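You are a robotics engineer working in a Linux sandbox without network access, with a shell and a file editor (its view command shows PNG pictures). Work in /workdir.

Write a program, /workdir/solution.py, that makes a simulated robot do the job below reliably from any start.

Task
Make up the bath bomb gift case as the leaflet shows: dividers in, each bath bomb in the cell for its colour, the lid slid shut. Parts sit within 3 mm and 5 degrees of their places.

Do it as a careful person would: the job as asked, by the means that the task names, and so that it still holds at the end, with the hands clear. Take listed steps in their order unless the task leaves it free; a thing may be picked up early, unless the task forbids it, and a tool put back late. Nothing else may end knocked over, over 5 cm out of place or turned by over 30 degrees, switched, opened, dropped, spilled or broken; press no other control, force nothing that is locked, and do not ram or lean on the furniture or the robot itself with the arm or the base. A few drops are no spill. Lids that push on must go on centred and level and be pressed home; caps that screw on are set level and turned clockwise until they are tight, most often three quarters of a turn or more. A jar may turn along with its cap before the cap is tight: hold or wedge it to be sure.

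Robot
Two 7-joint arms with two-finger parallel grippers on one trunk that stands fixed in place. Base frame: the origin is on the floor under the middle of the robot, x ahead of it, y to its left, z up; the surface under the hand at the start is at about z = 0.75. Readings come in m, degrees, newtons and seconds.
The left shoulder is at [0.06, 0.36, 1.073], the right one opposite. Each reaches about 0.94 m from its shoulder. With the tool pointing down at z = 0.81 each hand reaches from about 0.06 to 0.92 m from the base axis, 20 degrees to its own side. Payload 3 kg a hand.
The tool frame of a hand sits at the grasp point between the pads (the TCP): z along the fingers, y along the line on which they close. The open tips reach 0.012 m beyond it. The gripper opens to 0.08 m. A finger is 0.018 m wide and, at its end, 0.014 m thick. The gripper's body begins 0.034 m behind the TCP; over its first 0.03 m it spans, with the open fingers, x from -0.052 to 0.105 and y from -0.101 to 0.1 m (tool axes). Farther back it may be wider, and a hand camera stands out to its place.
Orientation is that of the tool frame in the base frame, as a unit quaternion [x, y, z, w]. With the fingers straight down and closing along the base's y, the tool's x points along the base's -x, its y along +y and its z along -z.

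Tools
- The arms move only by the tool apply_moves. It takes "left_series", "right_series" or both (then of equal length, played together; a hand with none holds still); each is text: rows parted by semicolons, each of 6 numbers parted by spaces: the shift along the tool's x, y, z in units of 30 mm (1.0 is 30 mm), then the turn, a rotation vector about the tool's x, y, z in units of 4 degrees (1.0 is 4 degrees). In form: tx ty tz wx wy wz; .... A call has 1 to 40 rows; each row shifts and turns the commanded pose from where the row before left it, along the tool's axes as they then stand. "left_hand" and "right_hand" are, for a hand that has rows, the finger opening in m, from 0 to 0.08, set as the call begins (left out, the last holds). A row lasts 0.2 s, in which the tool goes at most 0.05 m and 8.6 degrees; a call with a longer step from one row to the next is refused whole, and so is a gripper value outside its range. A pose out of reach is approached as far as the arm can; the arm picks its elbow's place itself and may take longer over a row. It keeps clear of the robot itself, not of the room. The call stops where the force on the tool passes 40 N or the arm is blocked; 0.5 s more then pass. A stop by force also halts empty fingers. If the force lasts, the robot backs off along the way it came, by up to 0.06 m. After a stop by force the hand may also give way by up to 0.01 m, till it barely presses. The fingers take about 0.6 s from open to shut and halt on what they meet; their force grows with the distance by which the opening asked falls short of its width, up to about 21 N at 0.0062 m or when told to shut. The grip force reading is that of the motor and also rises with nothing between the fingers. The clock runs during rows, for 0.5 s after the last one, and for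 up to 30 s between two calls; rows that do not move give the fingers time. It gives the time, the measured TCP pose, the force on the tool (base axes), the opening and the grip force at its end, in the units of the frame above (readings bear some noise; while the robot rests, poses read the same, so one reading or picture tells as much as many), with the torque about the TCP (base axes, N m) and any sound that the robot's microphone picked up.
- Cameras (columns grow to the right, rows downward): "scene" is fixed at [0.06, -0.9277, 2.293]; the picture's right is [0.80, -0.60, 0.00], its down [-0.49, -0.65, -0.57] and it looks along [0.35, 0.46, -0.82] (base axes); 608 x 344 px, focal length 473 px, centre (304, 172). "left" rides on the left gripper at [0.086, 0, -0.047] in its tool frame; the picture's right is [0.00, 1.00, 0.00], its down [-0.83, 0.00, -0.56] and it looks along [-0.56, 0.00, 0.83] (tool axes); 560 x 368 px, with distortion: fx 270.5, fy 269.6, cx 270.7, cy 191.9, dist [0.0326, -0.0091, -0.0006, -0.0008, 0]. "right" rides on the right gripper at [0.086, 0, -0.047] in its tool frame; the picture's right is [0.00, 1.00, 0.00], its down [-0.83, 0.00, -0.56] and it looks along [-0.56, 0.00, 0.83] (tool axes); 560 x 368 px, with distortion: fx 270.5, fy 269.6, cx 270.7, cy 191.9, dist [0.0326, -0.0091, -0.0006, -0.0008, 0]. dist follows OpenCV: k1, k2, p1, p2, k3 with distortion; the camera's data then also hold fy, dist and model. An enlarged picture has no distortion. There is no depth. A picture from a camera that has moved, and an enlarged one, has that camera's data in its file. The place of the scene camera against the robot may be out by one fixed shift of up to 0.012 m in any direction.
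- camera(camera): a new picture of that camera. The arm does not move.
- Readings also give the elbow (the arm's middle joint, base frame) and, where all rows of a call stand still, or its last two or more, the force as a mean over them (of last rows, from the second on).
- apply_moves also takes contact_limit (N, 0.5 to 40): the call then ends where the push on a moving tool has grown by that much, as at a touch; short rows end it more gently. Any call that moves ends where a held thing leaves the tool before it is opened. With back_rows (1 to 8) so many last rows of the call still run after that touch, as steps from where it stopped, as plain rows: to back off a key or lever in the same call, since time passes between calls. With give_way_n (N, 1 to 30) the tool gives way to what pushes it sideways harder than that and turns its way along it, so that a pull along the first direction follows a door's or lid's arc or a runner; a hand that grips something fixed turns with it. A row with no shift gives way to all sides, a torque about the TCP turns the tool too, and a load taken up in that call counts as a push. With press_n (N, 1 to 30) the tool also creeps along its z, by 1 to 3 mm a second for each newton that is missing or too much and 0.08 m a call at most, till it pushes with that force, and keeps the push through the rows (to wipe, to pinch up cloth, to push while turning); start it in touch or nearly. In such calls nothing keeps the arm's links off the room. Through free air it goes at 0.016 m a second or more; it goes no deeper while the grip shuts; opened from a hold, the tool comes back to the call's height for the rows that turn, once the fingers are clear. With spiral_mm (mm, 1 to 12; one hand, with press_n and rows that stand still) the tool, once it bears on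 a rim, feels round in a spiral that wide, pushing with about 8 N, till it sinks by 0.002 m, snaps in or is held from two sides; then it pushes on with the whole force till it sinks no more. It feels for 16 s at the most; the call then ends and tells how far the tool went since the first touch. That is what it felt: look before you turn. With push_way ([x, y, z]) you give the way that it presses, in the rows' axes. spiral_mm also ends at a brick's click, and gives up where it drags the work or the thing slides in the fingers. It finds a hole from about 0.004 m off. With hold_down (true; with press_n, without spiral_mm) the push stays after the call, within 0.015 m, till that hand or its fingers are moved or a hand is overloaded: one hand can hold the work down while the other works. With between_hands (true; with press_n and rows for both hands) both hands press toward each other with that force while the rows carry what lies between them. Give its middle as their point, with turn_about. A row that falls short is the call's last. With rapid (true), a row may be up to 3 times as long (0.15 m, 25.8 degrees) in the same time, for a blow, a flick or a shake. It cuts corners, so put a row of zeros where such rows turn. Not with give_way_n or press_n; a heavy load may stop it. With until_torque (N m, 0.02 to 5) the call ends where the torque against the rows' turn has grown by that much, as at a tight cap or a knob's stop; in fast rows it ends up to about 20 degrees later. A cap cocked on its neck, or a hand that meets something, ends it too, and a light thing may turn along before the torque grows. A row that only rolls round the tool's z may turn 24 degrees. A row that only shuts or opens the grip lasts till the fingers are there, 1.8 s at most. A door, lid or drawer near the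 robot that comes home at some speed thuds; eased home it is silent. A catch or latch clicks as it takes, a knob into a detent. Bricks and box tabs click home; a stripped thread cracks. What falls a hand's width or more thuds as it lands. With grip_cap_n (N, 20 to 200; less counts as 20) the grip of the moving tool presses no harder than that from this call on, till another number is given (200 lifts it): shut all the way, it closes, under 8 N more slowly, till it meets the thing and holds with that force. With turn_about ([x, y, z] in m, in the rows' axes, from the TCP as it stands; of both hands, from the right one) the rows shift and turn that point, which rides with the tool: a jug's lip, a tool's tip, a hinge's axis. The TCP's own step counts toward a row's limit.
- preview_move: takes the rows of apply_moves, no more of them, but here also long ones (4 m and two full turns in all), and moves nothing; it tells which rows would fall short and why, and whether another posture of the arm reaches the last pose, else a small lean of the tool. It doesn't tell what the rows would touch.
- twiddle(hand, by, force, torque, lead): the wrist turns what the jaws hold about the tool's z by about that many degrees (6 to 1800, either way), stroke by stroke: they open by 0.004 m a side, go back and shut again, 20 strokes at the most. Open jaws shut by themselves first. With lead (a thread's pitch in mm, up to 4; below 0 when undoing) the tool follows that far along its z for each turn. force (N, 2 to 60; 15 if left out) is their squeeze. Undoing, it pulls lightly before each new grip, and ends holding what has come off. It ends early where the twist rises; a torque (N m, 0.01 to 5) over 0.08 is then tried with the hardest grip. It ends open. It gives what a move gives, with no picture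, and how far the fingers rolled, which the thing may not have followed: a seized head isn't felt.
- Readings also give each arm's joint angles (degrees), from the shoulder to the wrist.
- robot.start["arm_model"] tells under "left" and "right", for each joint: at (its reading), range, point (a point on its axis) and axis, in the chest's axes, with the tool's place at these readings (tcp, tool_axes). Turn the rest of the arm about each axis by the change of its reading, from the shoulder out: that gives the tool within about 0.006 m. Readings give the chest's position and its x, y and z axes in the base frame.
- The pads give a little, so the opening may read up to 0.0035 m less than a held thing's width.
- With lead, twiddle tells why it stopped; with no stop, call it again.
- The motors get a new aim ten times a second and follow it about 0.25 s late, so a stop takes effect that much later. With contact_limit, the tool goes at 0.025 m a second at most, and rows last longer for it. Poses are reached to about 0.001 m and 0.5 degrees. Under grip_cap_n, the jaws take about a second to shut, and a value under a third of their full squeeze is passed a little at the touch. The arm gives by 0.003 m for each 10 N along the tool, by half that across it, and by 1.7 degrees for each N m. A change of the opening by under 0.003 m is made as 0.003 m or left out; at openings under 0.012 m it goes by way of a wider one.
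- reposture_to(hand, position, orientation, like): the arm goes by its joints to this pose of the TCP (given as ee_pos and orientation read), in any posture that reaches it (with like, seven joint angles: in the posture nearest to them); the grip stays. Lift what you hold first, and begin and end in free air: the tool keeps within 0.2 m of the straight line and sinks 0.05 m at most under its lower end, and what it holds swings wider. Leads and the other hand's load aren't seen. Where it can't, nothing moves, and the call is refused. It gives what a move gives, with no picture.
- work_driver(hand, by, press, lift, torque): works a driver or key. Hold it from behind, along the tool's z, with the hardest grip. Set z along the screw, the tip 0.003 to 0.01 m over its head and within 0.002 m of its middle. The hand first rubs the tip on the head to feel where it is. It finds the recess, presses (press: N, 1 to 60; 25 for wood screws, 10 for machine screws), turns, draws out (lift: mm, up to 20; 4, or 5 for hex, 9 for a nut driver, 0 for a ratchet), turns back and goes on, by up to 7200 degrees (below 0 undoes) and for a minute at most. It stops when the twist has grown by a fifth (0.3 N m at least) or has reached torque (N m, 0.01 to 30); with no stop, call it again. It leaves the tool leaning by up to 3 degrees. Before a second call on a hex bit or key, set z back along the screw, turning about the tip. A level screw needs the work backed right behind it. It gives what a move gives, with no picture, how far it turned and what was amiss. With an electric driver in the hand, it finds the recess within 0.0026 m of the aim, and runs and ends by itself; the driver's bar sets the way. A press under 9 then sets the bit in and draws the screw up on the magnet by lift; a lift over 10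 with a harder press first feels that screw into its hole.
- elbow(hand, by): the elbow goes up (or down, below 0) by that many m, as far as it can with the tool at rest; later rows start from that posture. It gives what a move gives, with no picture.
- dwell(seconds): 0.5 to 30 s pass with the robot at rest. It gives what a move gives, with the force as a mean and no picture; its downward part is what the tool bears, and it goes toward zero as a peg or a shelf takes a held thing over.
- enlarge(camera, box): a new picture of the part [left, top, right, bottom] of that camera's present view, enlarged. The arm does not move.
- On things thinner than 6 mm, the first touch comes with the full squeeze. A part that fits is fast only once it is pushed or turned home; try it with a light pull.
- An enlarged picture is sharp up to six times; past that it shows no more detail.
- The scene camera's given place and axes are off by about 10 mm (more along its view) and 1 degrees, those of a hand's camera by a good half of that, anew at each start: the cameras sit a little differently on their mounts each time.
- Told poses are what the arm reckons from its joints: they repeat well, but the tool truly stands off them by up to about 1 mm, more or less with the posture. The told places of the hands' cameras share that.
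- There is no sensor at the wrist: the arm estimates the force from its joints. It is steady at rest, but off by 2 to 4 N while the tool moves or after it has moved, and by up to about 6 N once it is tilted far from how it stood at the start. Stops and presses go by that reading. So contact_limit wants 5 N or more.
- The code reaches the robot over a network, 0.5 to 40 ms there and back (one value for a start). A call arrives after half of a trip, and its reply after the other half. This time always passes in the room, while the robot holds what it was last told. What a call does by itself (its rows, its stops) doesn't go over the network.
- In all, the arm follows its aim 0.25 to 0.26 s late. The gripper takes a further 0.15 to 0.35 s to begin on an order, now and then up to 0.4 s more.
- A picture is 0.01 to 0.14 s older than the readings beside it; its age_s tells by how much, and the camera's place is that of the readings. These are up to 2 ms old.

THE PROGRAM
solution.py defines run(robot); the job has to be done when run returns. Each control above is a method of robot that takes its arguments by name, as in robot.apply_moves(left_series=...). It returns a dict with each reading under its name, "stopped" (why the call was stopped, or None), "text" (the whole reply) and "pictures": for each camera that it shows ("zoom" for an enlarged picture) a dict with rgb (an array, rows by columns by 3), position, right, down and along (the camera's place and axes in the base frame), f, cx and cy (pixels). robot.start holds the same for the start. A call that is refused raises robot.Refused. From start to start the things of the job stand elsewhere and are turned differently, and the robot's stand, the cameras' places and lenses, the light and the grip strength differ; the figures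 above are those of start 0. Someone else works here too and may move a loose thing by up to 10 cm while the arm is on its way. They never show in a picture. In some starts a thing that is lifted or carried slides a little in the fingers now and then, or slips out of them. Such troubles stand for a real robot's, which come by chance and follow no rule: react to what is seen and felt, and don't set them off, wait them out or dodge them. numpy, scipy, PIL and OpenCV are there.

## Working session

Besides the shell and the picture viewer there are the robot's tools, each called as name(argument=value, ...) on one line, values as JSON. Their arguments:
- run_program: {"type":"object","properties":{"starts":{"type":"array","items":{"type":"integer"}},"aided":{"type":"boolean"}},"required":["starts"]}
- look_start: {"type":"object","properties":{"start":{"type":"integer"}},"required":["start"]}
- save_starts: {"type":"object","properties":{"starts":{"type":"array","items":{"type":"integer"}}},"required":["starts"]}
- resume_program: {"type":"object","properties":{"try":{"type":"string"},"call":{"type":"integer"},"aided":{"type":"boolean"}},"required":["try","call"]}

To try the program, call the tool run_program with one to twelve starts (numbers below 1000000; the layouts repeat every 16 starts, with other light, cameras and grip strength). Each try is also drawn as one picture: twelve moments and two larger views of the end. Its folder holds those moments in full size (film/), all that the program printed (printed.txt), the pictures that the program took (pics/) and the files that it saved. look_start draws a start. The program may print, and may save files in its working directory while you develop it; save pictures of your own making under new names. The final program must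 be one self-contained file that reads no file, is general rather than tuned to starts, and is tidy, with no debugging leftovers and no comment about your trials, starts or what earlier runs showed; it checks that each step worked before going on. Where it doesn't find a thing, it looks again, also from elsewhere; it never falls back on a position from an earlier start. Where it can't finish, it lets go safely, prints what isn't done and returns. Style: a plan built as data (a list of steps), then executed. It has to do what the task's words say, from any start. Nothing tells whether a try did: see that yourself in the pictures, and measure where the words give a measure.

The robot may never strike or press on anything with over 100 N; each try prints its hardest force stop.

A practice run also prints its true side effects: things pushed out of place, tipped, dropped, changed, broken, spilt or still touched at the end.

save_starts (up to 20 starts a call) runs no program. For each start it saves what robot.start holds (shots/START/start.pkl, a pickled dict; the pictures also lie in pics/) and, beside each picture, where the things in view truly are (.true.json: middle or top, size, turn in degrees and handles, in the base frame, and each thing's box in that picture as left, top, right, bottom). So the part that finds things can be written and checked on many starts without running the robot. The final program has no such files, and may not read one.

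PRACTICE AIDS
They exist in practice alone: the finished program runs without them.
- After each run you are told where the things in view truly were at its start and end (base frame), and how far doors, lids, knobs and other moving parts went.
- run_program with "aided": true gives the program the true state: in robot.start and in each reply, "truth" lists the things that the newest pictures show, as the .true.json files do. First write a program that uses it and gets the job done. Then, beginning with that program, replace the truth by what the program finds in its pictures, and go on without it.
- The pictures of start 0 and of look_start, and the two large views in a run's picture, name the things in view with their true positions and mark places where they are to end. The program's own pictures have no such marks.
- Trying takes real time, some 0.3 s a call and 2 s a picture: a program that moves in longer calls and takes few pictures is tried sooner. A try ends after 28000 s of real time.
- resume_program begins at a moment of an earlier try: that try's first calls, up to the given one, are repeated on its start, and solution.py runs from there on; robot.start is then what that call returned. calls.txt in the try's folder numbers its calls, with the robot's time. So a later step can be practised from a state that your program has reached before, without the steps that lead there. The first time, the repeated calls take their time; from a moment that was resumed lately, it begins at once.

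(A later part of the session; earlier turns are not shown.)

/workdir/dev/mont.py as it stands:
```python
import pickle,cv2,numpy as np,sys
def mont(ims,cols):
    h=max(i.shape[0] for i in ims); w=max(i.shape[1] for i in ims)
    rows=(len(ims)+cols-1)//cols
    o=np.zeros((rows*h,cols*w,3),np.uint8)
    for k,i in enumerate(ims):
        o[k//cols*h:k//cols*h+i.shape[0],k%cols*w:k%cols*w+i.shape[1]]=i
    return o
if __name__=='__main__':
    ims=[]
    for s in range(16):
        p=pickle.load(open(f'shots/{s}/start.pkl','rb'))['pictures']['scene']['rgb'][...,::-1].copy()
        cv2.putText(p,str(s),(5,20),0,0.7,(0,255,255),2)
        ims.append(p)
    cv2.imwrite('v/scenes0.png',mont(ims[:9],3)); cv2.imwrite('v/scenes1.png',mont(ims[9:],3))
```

View /workdir/v/scenes0.png

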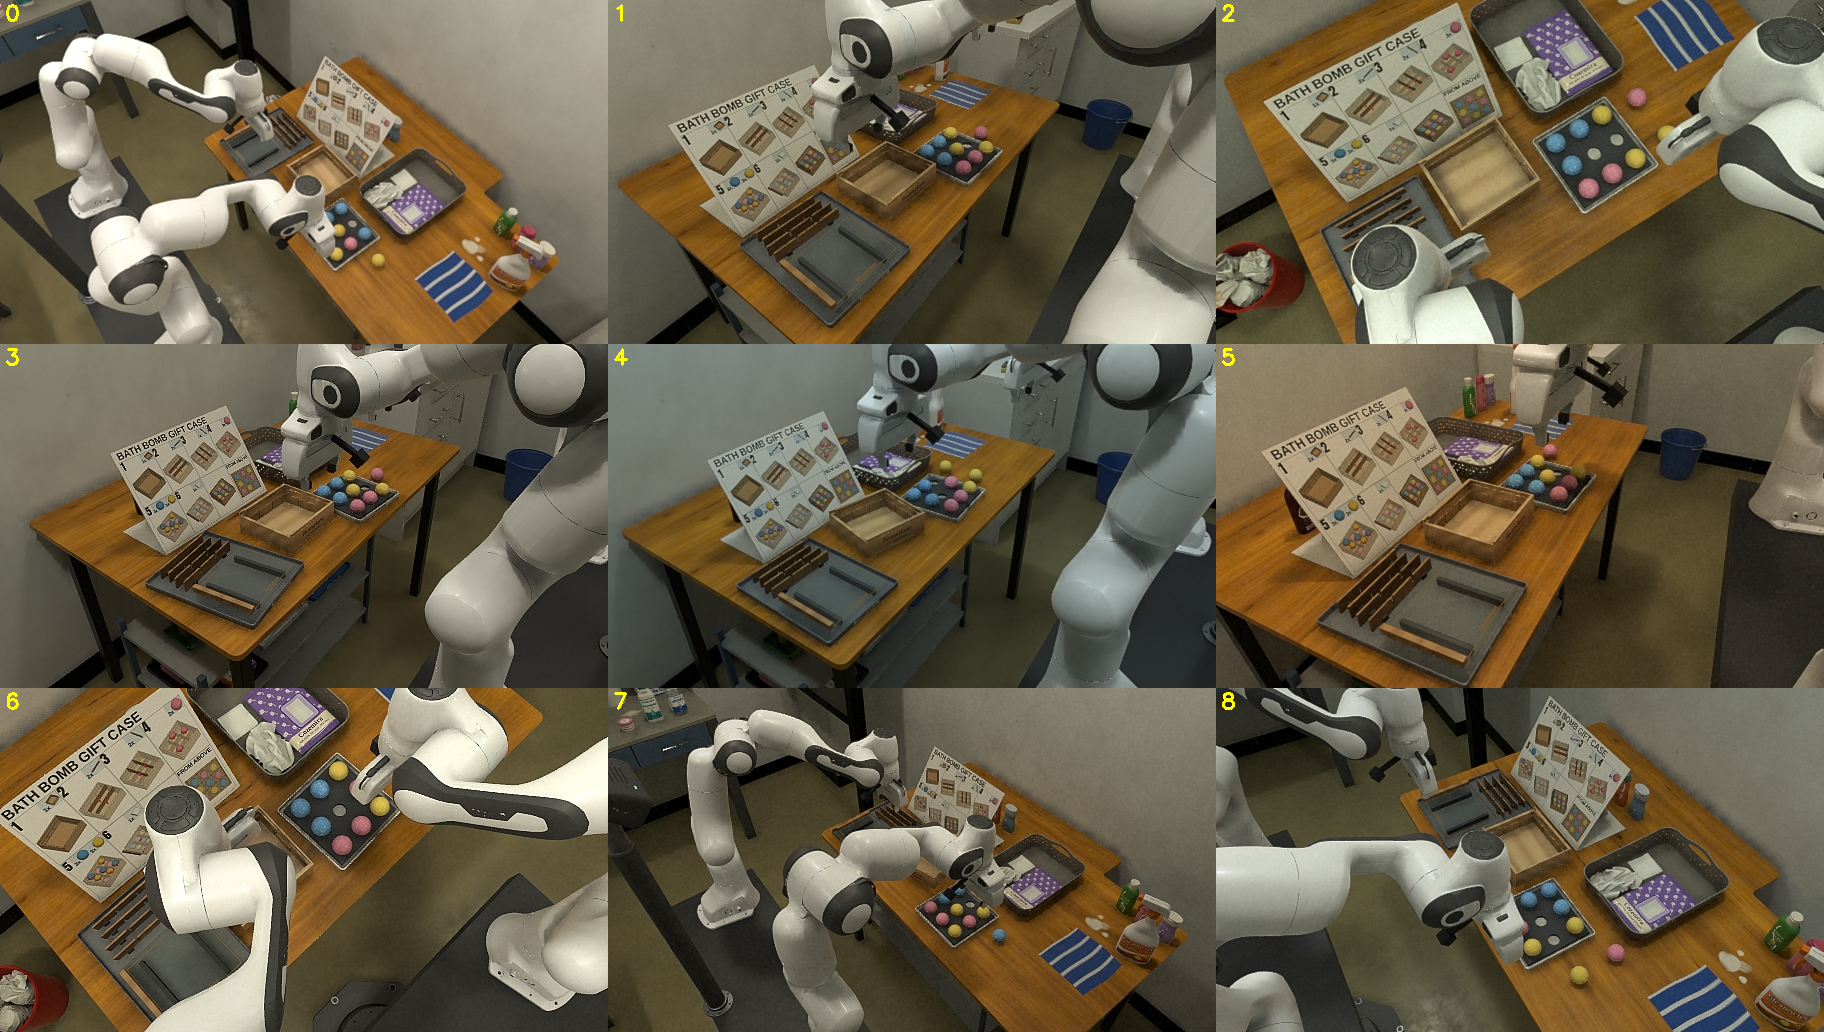

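View /workdir/v/scenes1.png

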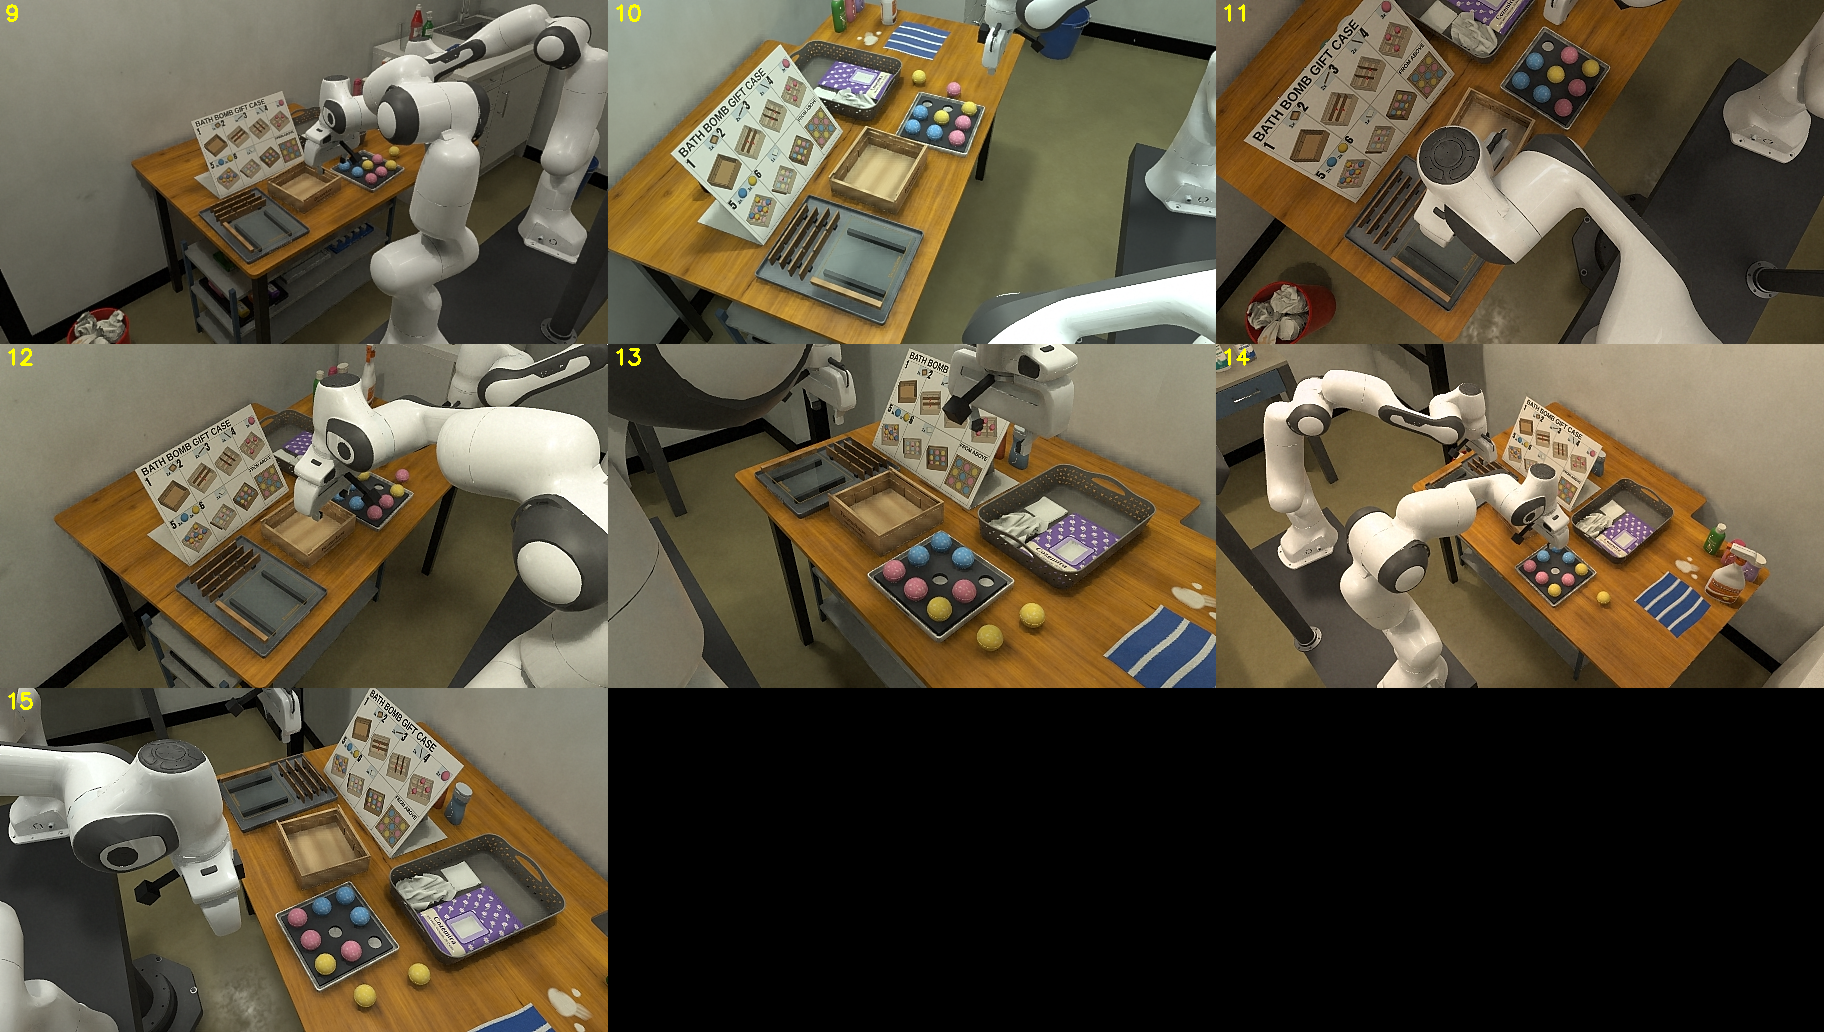

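```bash
cd /workdir; cat > dev/lib0.py <<'E'
import numpy as np, cv2, pickle
from scipy.spatial.transform import Rotation as Rot
DOWN=np.diag([-1.,1.,-1.])
def rz(a): return Rot.from_euler('z',a,degrees=True).as_matrix()
def ry(a): return Rot.from_euler('y',a,degrees=True).as_matrix()
def rx(a): return Rot.from_euler('x',a,degrees=True).as_matrix()
class Bot:
    def __init__(s,robot):
        s.r=robot; s.last=robot.start; s.n=0
    def pose(s,h):
        return np.array(s.last[h+'_ee_pos']),Rot.from_quat(s.last[h+'_orientation']).as_matrix()
    def rows(s,p0,R0,p1,R1,step=0.04,ang=7):
        w=Rot.from_matrix(R0.T@R1).as_rotvec(degrees=True)
        n=int(max(1,np.ceil(np.linalg.norm(p1-p0)/step),np.ceil(np.linalg.norm(w)/ang)))
        out=[];R=R0
        for k in range(n):
            t=R.T@(p1-p0)/n
            out.append(list(t/0.03)+list(w/n/4)); R=R@Rot.from_rotvec(w/n,degrees=True).as_matrix()
        return out
    def send(s,h,rows,grip=None,**kw):
        while rows:
            a={h+'_series':';'.join(' '.join('%.5f'%v for v in r) for r in rows[:40])}
            if grip is not None:a[h+'_hand']=grip
            s.last=s.r.apply_moves(**a,**kw); rows=rows[40:]
            if s.last['stopped']: print('STOP',s.last['stopped']); break
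        return s.last
    def go(s,h,p,R=None,grip=None,step=0.04,**kw):
        p0,R0=s.pose(h)
        if R is None:R=R0
        r=s.send(h,s.rows(p0,R0,np.array(p,float),R,step),grip,**kw)
        p2,R2=s.pose(h)
        print('go',h,np.round(p,4),'err',np.round((p2-p)*1000,1),np.round(Rot.from_matrix(R2@R.T).as_rotvec(degrees=True),2),'F',r[h+'_wrist_force'],'open',r[h+'_opening'],r[h+'_grasp_force'],'t',r['t'])
        return r
    def grip(s,h,w,n=4,**kw):
        r=s.send(h,[[0]*6]*n,w,**kw); print('grip',h,w,r[h+'_opening'],r[h+'_grasp_force'],r[h+'_wrist_force']); return r
    def keep(s,name,pic,r):
        cv2.imwrite(name+'.png',pic['rgb'][...,::-1])
        pickle.dump(dict(pic=pic,reply={k:v for k,v in r.items() if k!='pictures'}),open(name+'.pkl','wb'))
    def shot(s,c,name):
        r=s.r.camera(camera=c); s.keep(name,r['pictures'][c],r); return r['pictures'][c]
    def zoom(s,c,box,name):
        r=s.r.enlarge(camera=c,box=[int(b) for b in box]); s.keep(name,r['pictures']['zoom'],r); return r['pictures']['zoom']
    def campose(s,target,dist,yaw=0,pitch=34):
        # pitch: camera axis from straight down, toward +x (yawed)
        R=rz(yaw)@ry(-(pitch-34.2))@DOWN
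        al=R@np.array([-0.5622,0,0.827])
        c=np.array(target)-dist*al
        return c-R@np.array([0.086,0,-0.047]),R
def project(pic,P):
    P=np.atleast_2d(P)-pic['position']
    z=P@pic['along'];x=P@pic['right']/z;y=P@pic['down']/z
    if 'dist' in pic:
        k1,k2,p1,p2,k3=pic['dist'];r2=x*x+y*y;g=1+k1*r2+k2*r2*r2+k3*r2**3
        x,y=x*g+2*p1*x*y+p2*(r2+2*x*x),y*g+p1*(r2+2*y*y)+2*p2*x*y
    return np.c_[pic['f']*x+pic['cx'],pic.get('fy',pic['f'])*y+pic['cy']]
def boxof(pic,P,m=5):
    u=project(pic,P);h,w=pic['rgb'].shape[:2]
    return [max(0,u[:,0].min()-m),max(0,u[:,1].min()-m),min(w,u[:,0].max()+m),min(h,u[:,1].max()+m)]
E
cat > dev/ex1.py <<'E'
def run(robot):
    b=Bot(robot)
    T={t['name']:t for t in robot.start['truth']}
    print(robot.start['truth'])
    c=np.array(T['wooden gift case']['centre']); l=np.array(T['sliding lid']['centre'])
    p,R=b.campose([c[0]+0.2,c[1]+0.12,0.87],0.36,0,55)
    r=b.go('left',p,R); print(r['text'], list(r['pictures']))
    pic=b.shot('left','leaf')
    z=b.zoom('left',[100,50,460,300],'leafz'); print({k:(v if k!='rgb' else v.shape) for k,v in z.items()})
    b.zoom('left',[100,50,280,175],'leafz1')
    b.zoom('left',[280,50,460,175],'leafz2')
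    b.zoom('left',[100,175,280,300],'leafz3')
    b.zoom('left',[280,175,460,300],'leafz4')
    p,R=b.campose([c[0],c[1],0.79],0.27,0,0); b.go('left',p,R)
    b.shot('left','casetop'); b.zoom('left',[130,60,420,330],'casetopz')
    p,R=b.campose([c[0],c[1],0.79],0.25,0,34); b.go('left',p,R)
    b.shot('left','case34'); b.zoom('left',[130,60,420,330],'case34z')
    p,R=b.campose([c[0],c[1],0.79],0.25,-70,45); b.go('left',p,R)
    b.shot('left','caseL'); b.zoom('left',[130,60,420,330],'caseLz')
    p,R=b.campose([l[0]+0.15,l[1],0.77],0.22,0,45); b.go('left',p,R)
    b.shot('left','div'); b.zoom('left',[130,100,420,280],'divz')
    p,R=b.campose([l[0],l[1],0.77],0.25,0,20); b.go('left',p,R)
    b.shot('left','lid'); b.zoom('left',[130,60,420,330],'lidz')
    b.shot('scene','sc')
E
cat dev/lib0.py dev/ex1.py > solution.py
```

```text
(no output)
```

run_program(starts=[2], aided=true)

```text
start 2: the program ran to its end; ended at 15 s after 23 calls; force stops 0; side effects: none; picture: runs/002_start2/film.png
truly, at the start (base frame, m): wooden gift case middle [0.76, 0.016, 0.781], turned -88.0 degrees; long divider middle [0.769, 0.265, 0.77], turned -90.0 degrees; short divider middle [0.825, 0.265, 0.77], turned -90.0 degrees; long divider middle [0.741, 0.265, 0.77], turned -90.0 degrees; short divider middle [0.797, 0.265, 0.77], turned -90.0 degrees; pink bath bomb middle [0.603, -0.178, 0.78], turned -89.0 degrees; pink bath bomb middle [0.605, -0.244, 0.78], turned -89.0 degrees; yellow bath bomb middle [0.606, -0.31, 0.78], turned -89.0 degrees; blue bath bomb middle [0.669, -0.177, 0.78], turned -89.0 degrees; yellow bath bomb middle [0.616, -0.412, 0.772], turned 32.0 degrees; pink bath bomb middle [0.734, -0.409, 0.772], turned -75.0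 degrees; blue bath bomb middle [0.735, -0.175, 0.78], turned -89.0 degrees; blue bath bomb middle [0.737, -0.241, 0.78], turned -89.0 degrees; yellow bath bomb middle [0.738, -0.307, 0.78], turned -89.0 degrees; sliding lid middle [0.625, 0.268, 0.782], turned -90.0 degrees; grey kit tray middle [0.685, 0.265, 0.761], turned -90.0 degrees
truly, at the end (base frame, m): wooden gift case middle [0.76, 0.016, 0.781], turned -88.0 degrees; long divider middle [0.769, 0.265, 0.77], turned -90.0 degrees; short divider middle [0.825, 0.265, 0.77], turned -90.0 degrees; long divider middle [0.741, 0.265, 0.77], turned -90.0 degrees; short divider middle [0.797, 0.265, 0.77], turned -90.0 degrees; pink bath bomb middle [0.603, -0.178, 0.78], turned -89.0 degrees; pink bath bomb middle [0.605, -0.244, 0.78], turned -89.0 degrees; yellow bath bomb middle [0.606, -0.31, 0.78], turned -89.0 degrees; blue bath bomb middle [0.669, -0.177, 0.78], turned -89.0 degrees; yellow bath bomb middle [0.616, -0.412, 0.772], turned 32.0 degrees; pink bath bomb middle [0.734, -0.409, 0.772], turned -75.0 degrees; blue bath bomb middle [0.735, -0.175, 0.78], turned -89.0 degrees; blue bath bomb middle [0.737, -0.241, 0.78], turned -89.0 degrees; yellow bath bomb middle [0.738, -0.307, 0.78], turned -89.0 degrees; sliding lid middle [0.625, 0.268, 0.782], turned -90.0 degrees; grey kit tray middle [0.685, 0.265, 0.761], turned -90.0 degrees
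45], 'yaw': -75.0, 'tilt': 0, 'foot_top_z': [0.75, 0.795]}, {'name': 'blue bath bomb', 'centre': [0.735, -0.175, 0.78], 'size': [0.045, 0.045, 0.045], 'yaw': -89.0, 'tilt': 0, 'foot_top_z': [0.757, 0.802]}, {'name': 'blue bath bomb', 'centre': [0.737, -0.241, 0.78], 'size': [0.045, 0.045, 0.045], 'yaw': -89.0, 'tilt': 0, 'foot_top_z': [0.757, 0.802]}, {'name': 'yellow bath bomb', 'centre': [0.738, -0.307, 0.78], 'size': [0.045, 0.045, 0.045], 'yaw': -89.0, 'tilt': 0, 'foot_top_z': [0.757, 0.802]}, {'name': 'sliding lid', 'centre': [0.625, 0.268, 0.782], 'size': [0.201, 0.178, 0.02], 'yaw': -90.0, 'tilt': 0, 'foot_top_z': [0.772, 0.792]}, {'name': 'grey kit tray', 'centre': [0.685, 0.265, 0.761], 'size': [0.25, 0.32, 0.022], 'yaw': -90.0, 'tilt': 0, 'foot_top_z': [0.75, 0.772]}]
go left [0.7622 0.136  1.063 ] err [-0.3 -0.2  0.2] [ 0.04  0.29 -0.23] F [-1.1, 0.0, -0.3] open 0.08 0.1 t 1.8
t: 1.8
left_ee_pos: [0.7619, 0.1358, 1.0632]
left_orientation: [0.002, 0.984, 0.0, 0.178]
left_wrist_force: [-1.1, 0.0, -0.3]
left_ft_torque: [0.04, 0.05, 0.2]
left_opening: 0.08
left_grasp_force: 0.1
left_joint angles: [15.5, 24.4, 3.8, 92.2, -11.4, 44.6, 25.3]
left_elbow: [0.2558, 0.2999, 1.327]
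right_ee_pos: [0.5232, -0.3122, 1.0764]
right_orientation: [0.0, 1.0, 0.0, 0.001]
right_wrist_force: [0.0, -1.0, -0.1]
right_ft_torque: [0.11, 0.0, -0.04]
right_opening: 0.08
right_grasp_force: 0.1
right_joint angles: [1.9, -14.2, 3.8, 133.5, 1.0, 60.5, 5.0]
right_elbow: [0.062, -0.3539, 1.3999]
left joints allow a turn about the tool's z of: [250.0, -100.0]
chest position: [-0.0003, 0.0001, 1.073]
chest axes: [[1.0, 0.0, 0.0002], [0.0, 1.0, -0.0001], [-0.0002, 0.0001, 1.0]] []
{'position': array([0.665 , 0.1364, 1.0779]), 'right': array([3.6e-03, 1.0e+00, 5.0e-04]), 'down': array([ 0.5776, -0.0025,  0.8163]), 'along': array([ 0.8163, -0.0026, -0.5776]), 'f': 400.8, 'cx': 266.1, 'cy': 208.9, 'age_s': 0.046, 'rgb': (369, 560, 3)}
go left [0.8047 0.016  0.9728] err [-22.5  65.3  48.6] [  0.18 -29.96   0.19] F [0.7, 0.7, 1.6] open 0.08 0.1 t 4.3
go left [0.706  0.016  0.9499] err [-0.4  0.2 -0. ] [-0.23  0.14 -0.11] F [0.8, 1.3, 1.1] open 0.08 0.1 t 6.0
go left [0.7314 0.0945 0.9367] err [-0.5 -1.5  0.6] [ 0.33  0.06 -0.12] F [1.5, -0.3, 1.1] open 0.08 0.0 t 8.9
go left [0.7127 0.268  0.8955] err [ 0.1 -0.1 -1. ] [-0.37 -0.22  0.31] F [-0.1, 0.6, -0.2] open 0.08 0.2 t 12.5
go left [0.6113 0.268  0.9383] err [ 0.4  0.5 -0.1] [ 0.21  0.28 -0.14] F [1.1, 1.8, 1.1] open 0.08 0.1 t 14.7
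```

```bash
cd /workdir; ls -R runs/002_start2 | head -80; cat runs/002_start2/calls.txt | head -30
```

```text
runs/002_start2:
calls.txt
case34.pkl
case34.png
case34z.pkl
case34z.png
caseL.pkl
caseL.png
caseLz.pkl
caseLz.png
casetop.pkl
casetop.png
casetopz.pkl
casetopz.png
div.pkl
div.png
divz.pkl
divz.png
film
film.png
leaf.pkl
leaf.png
leafz.pkl
leafz.png
leafz1.pkl
leafz1.png
leafz2.pkl
leafz2.png
leafz3.pkl
leafz3.png
leafz4.pkl
leafz4.png
lid.pkl
lid.png
lidz.pkl
lidz.png
pics
printed.txt
sc.pkl
sc.png
solution.py

runs/002_start2/film:
00_0s.png
01_0s.png
02_6s.png
03_6s.png
04_6s.png
05_12s.png
06_12s.png
07_15s.png
08_15s.png
09_15s.png
10_15s.png
11_15s.png

runs/002_start2/pics:
000_left.json
000_left.png
000_right.json
000_right.png
000_scene.json
000_scene.png
002_left.json
002_left.png
003_zoom.json
003_zoom.png
004_zoom.json
004_zoom.png
005_zoom.json
005_zoom.png
006_zoom.json
006_zoom.png
007_zoom.json
007_zoom.png
009_left.json
009_left.png
010_zoom.json
010_zoom.png
013_left.json
1 1.8 s apply_moves
2 1.8 s camera
3 1.9 s enlarge
4 1.9 s enlarge
5 2.0 s enlarge
6 2.0 s enlarge
7 2.1 s enlarge
8 4.3 s apply_moves
9 4.4 s camera
10 4.4 s enlarge
11 6.0 s apply_moves
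12 6.0 s camera
13 6.1 s enlarge
14 8.9 s apply_moves
15 8.9 s camera
16 9.0 s enlarge
17 12.5 s apply_moves
18 12.5 s camera
19 12.6 s enlarge
20 14.7 s apply_moves
21 14.8 s camera
22 14.8 s enlarge
23 14.9 s camera
```

View /workdir/runs/002_start2/film.png

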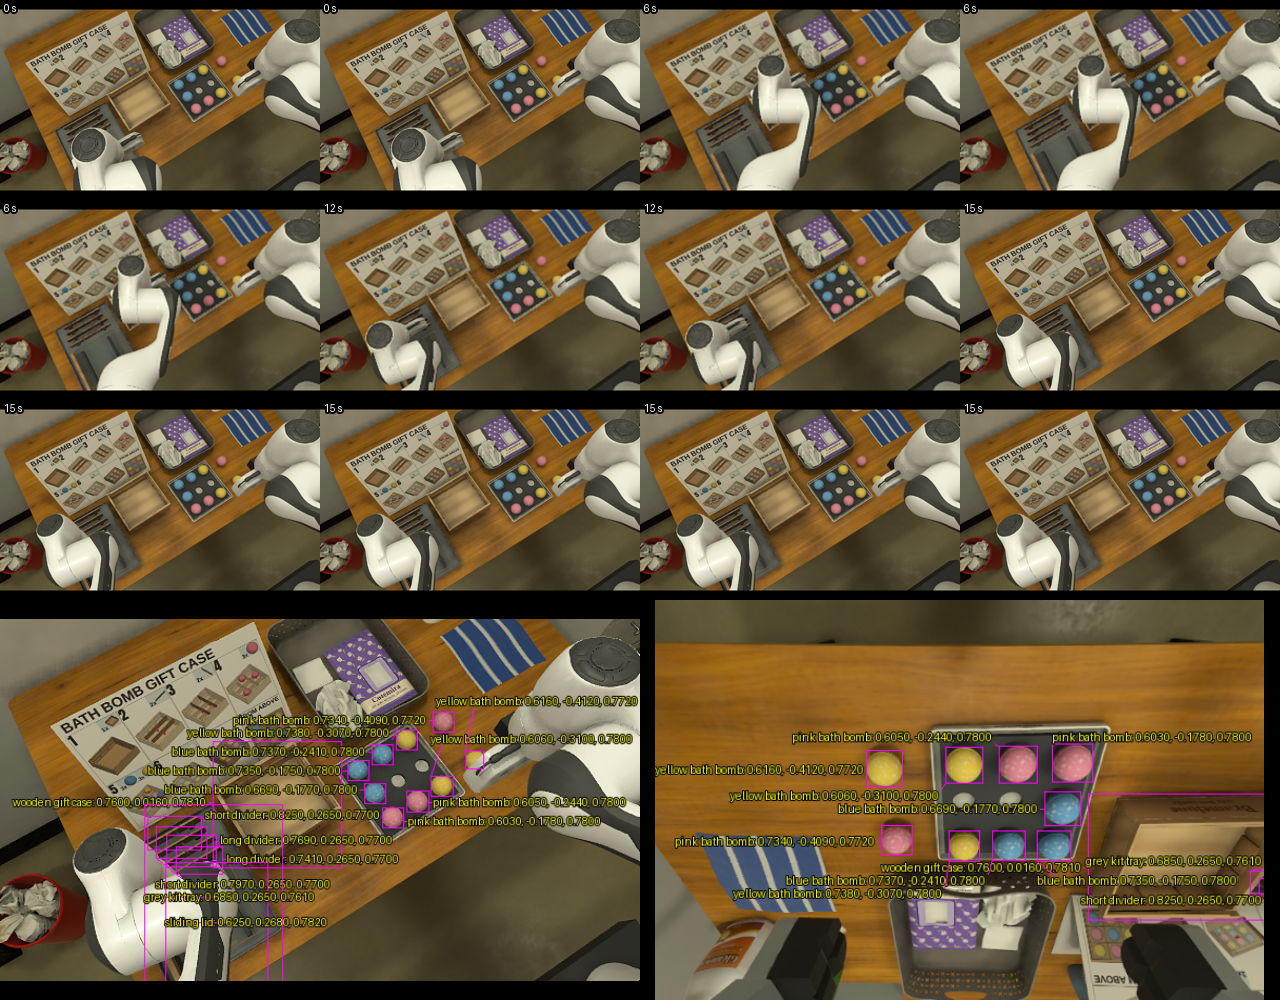

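```bash
cd /workdir; cat > dev/m.py <<'E'
import sys,cv2,numpy as np
sys.path.insert(0,'/workdir/dev')
from mont import mont
# usage: m.py out cols flip(0/1) scale files...
out,cols,flip,sc=sys.argv[1],int(sys.argv[2]),int(sys.argv[3]),float(sys.argv[4])
ims=[]
for f in sys.argv[5:]:
    i=cv2.imread(f)
    if flip:i=i[::-1,::-1].copy()
    if sc!=1:i=cv2.resize(i,None,fx=sc,fy=sc,interpolation=cv2.INTER_CUBIC if sc>1 else cv2.INTER_AREA)
    cv2.putText(i,'/'.join(f.split('/')[-2:]).replace('.png',''),(4,14),0,0.45,(0,255,255),1)
    ims.append(i)
cv2.imwrite(out,mont(ims,cols))
E
R=runs/002_start2; python3 dev/m.py v/a.png 3 1 1 $R/leaf.png $R/leafz4.png $R/leafz3.png $R/leafz.png $R/leafz2.png $R/leafz1.png; python3 dev/m.py v/b.png 3 1 1 $R/casetopz.png $R/case34z.png $R/caseLz.png $R/divz.png $R/lidz.png $R/lid.png
```

```text
(no output)
```

View /workdir/v/a.png

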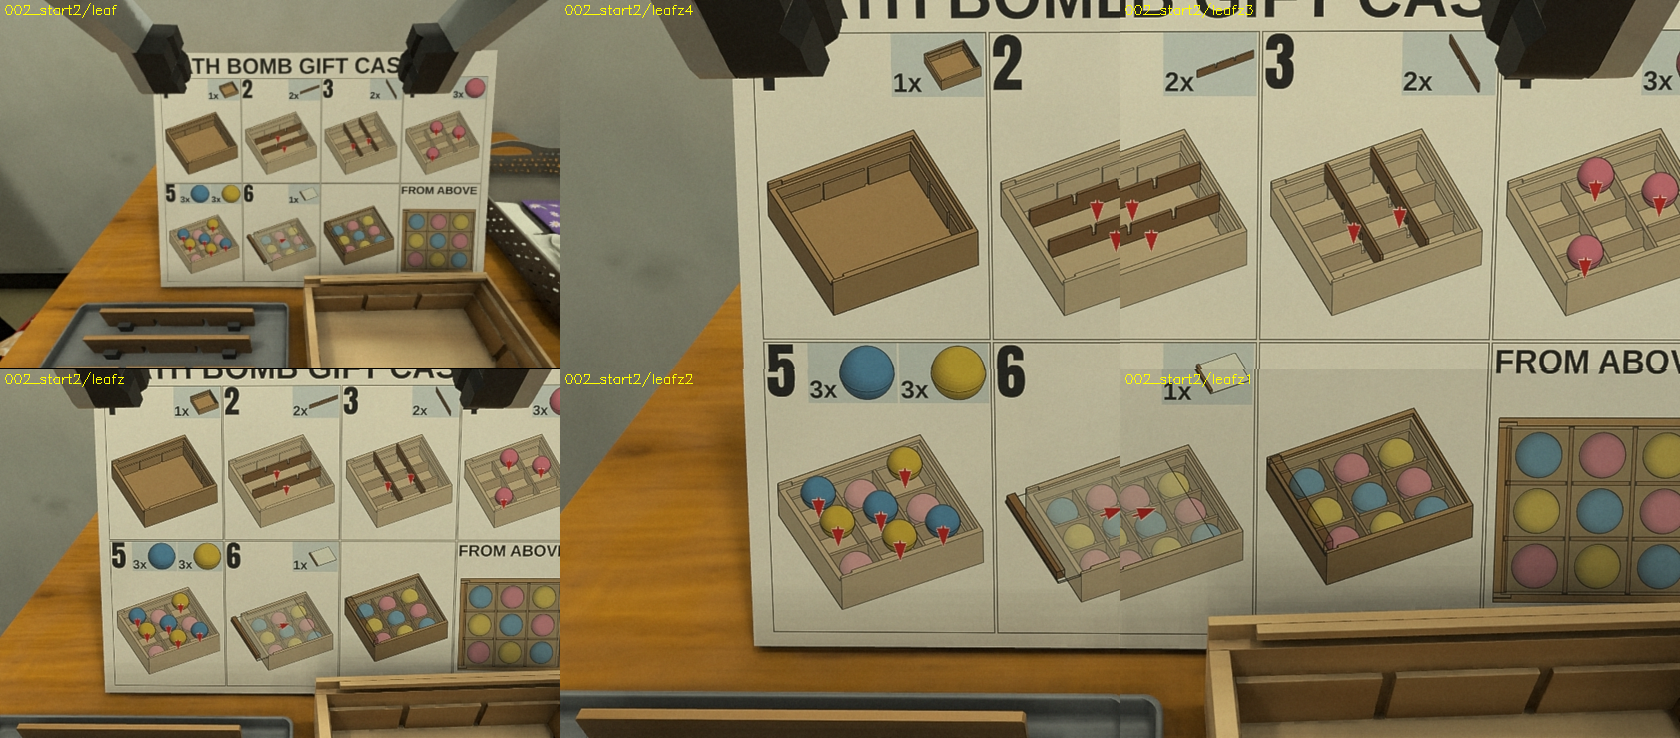

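View /workdir/v/b.png

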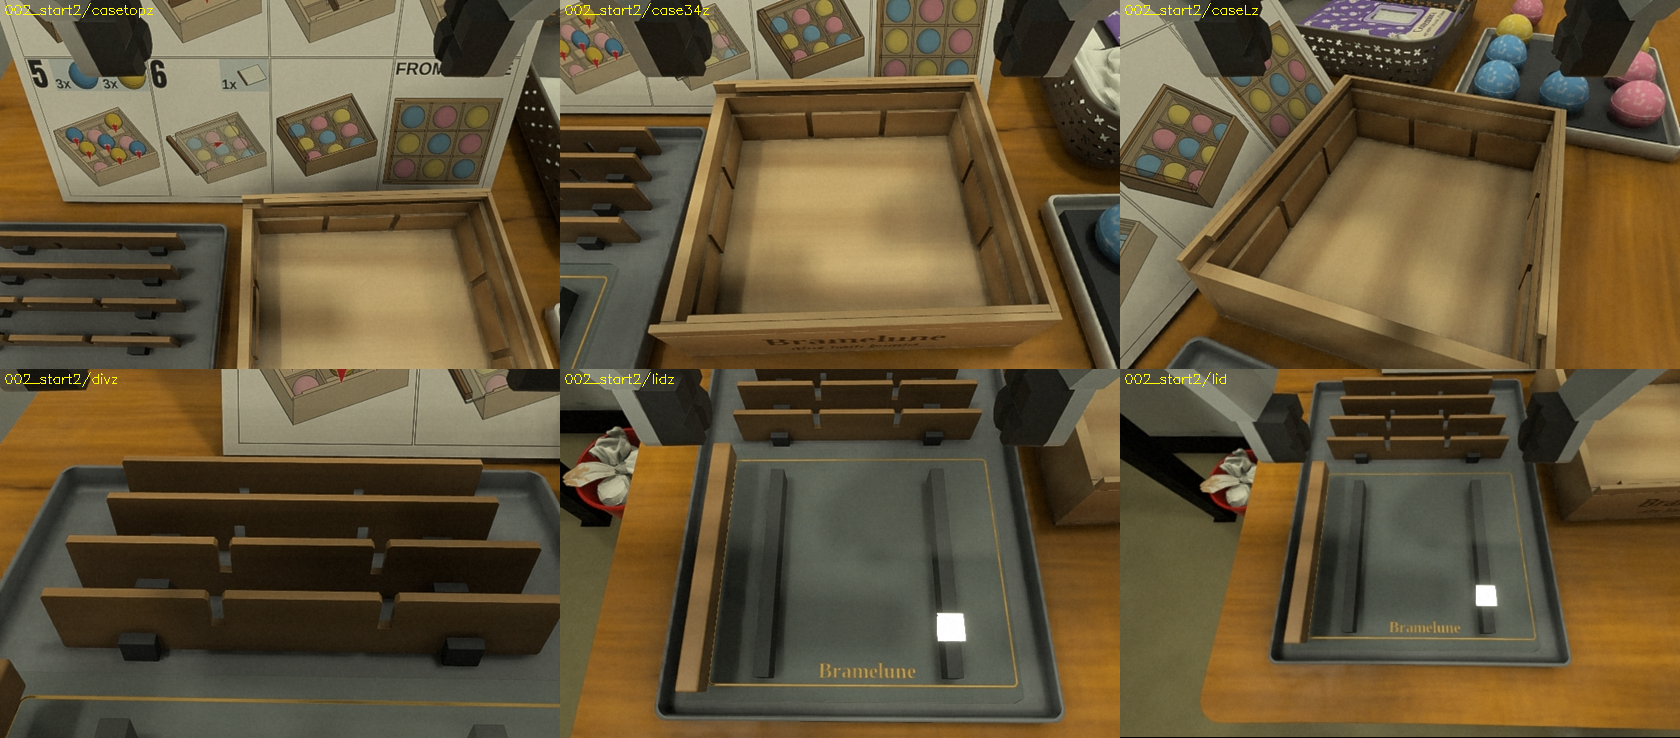

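```bash
cd /workdir; cat > dev/t1.py <<'E'
import sys; sys.path.insert(0,'dev')
from lib0 import *; from mont import mont; import json
ims=[];ims2=[]
for s in range(16):
    st=pickle.load(open(f'shots/{s}/start.pkl','rb'))
    t=json.load(open(f'shots/{s}/pics/000_scene.true.json'))['things']
    c=[x for x in t if 'case' in x['name']][0]['centre']
    for cam,L in (('scene',ims),('left',ims2)):
        p=st['pictures'][cam]
        # rectified on leaning plane
        U,V=np.meshgrid(np.linspace(0.4,-0.2,450),np.linspace(0.34,-0.04,285))
        P=np.stack([c[0]+0.15+V*np.cos(np.radians(55)),c[1]+U,0.75+V*np.sin(np.radians(55))],-1).reshape(-1,3)
        uv=project(p,P).reshape(*U.shape,2).astype(np.float32)
        i=cv2.remap(p['rgb'][...,::-1].copy(),uv[...,0],uv[...,1],cv2.INTER_CUBIC)
        cv2.putText(i,str(s),(5,20),0,0.7,(0,255,255),2); L.append(i)
cv2.imwrite('v/a.png',mont(ims,4)); cv2.imwrite('v/b.png',mont(ims2,4))
E
python3 dev/t1.py
```

```text
(no output)
```

View /workdir/v/a.png

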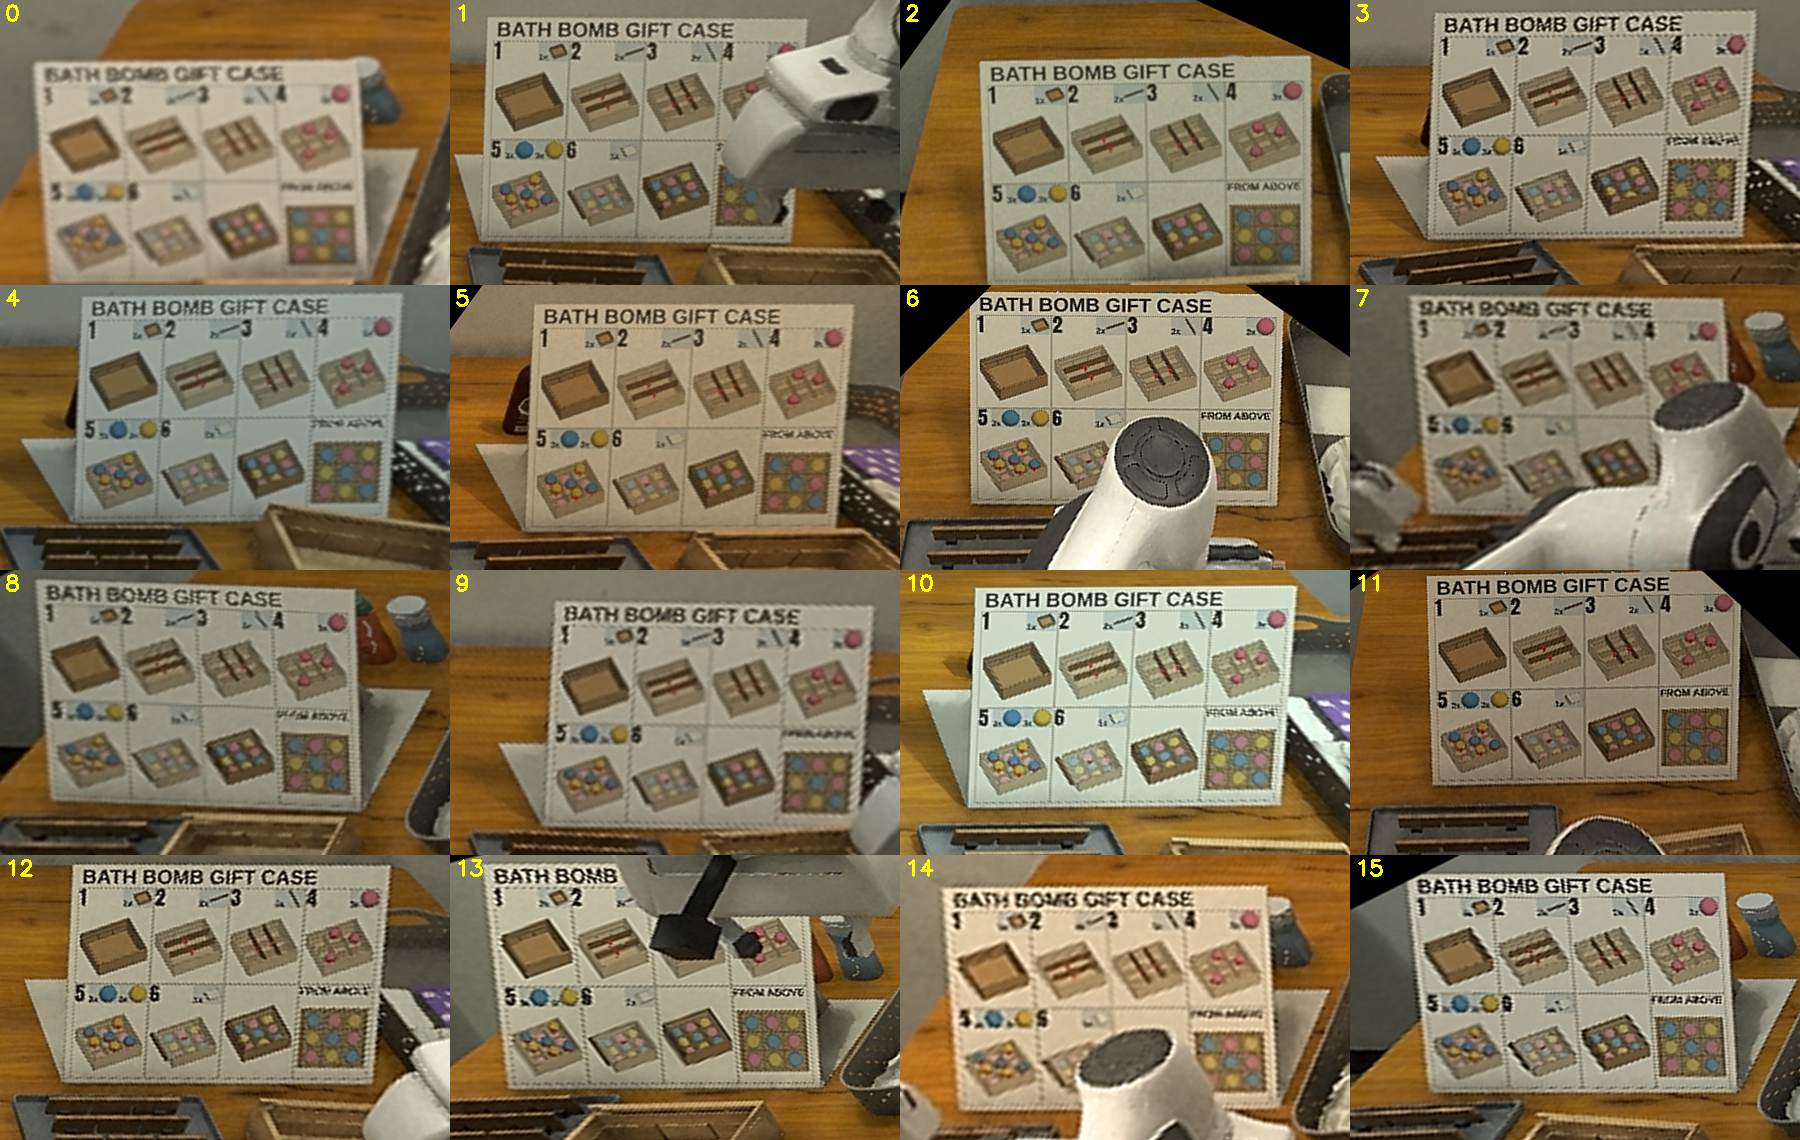

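save_starts(starts=[26,42,18,16,24,1010,500003])

```text
shots/26: start.pkl, pics/000_scene.true.json, pics/000_right.true.json, pics/000_left.true.json
shots/42: start.pkl, pics/000_scene.true.json, pics/000_right.true.json, pics/000_left.true.json
shots/18: start.pkl, pics/000_scene.true.json, pics/000_right.true.json, pics/000_left.true.json
shots/16: start.pkl, pics/000_scene.true.json, pics/000_right.true.json, pics/000_left.true.json
shots/24: start.pkl, pics/000_scene.true.json, pics/000_right.true.json, pics/000_left.true.json
shots/1010: start.pkl, pics/000_scene.true.json, pics/000_right.true.json, pics/000_left.true.json
shots/500003: start.pkl, pics/000_scene.true.json, pics/000_right.true.json, pics/000_left.true.json
```

look_start(start=10)

```text
t: 0.0
left_ee_pos: [0.4239, 0.5691, 1.0622]
left_orientation: [0.0, 1.0, 0.0, 0.0]
left_wrist_force: [0.0, 0.0, 0.0]
left_ft_torque: [0.0, 0.0, 0.0]
left_opening: 0.0801
left_grasp_force: 0.1
left_joint angles: [-30.1, -21.6, 0.2, 142.7, 0.1, 58.9, -29.9]
left_elbow: [0.0259, 0.34, 1.3969]
right_ee_pos: [0.5847, -0.3588, 1.013]
right_orientation: [0.0, 1.0, 0.0, 0.001]
right_wrist_force: [0.0, 0.0, 0.0]
right_ft_torque: [0.0, 0.0, 0.0]
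right_opening: 0.0801
right_grasp_force: 0.0
right_joint angles: [0.8, -0.1, -0.7, 127.7, 0.0, 52.3, 0.2]
right_elbow: [0.1418, -0.36, 1.3889]
chest position: [0.0001, -0.0001, 1.073]
chest axes: [[1.0, -0.0002, 0.0], [0.0002, 1.0, 0.0], [0.0, 0.0, 1.0]]
pictures: runs/004_start10/pics/000_scene.png, runs/004_start10/pics/000_right.png, runs/004_start10/pics/000_left.png
```

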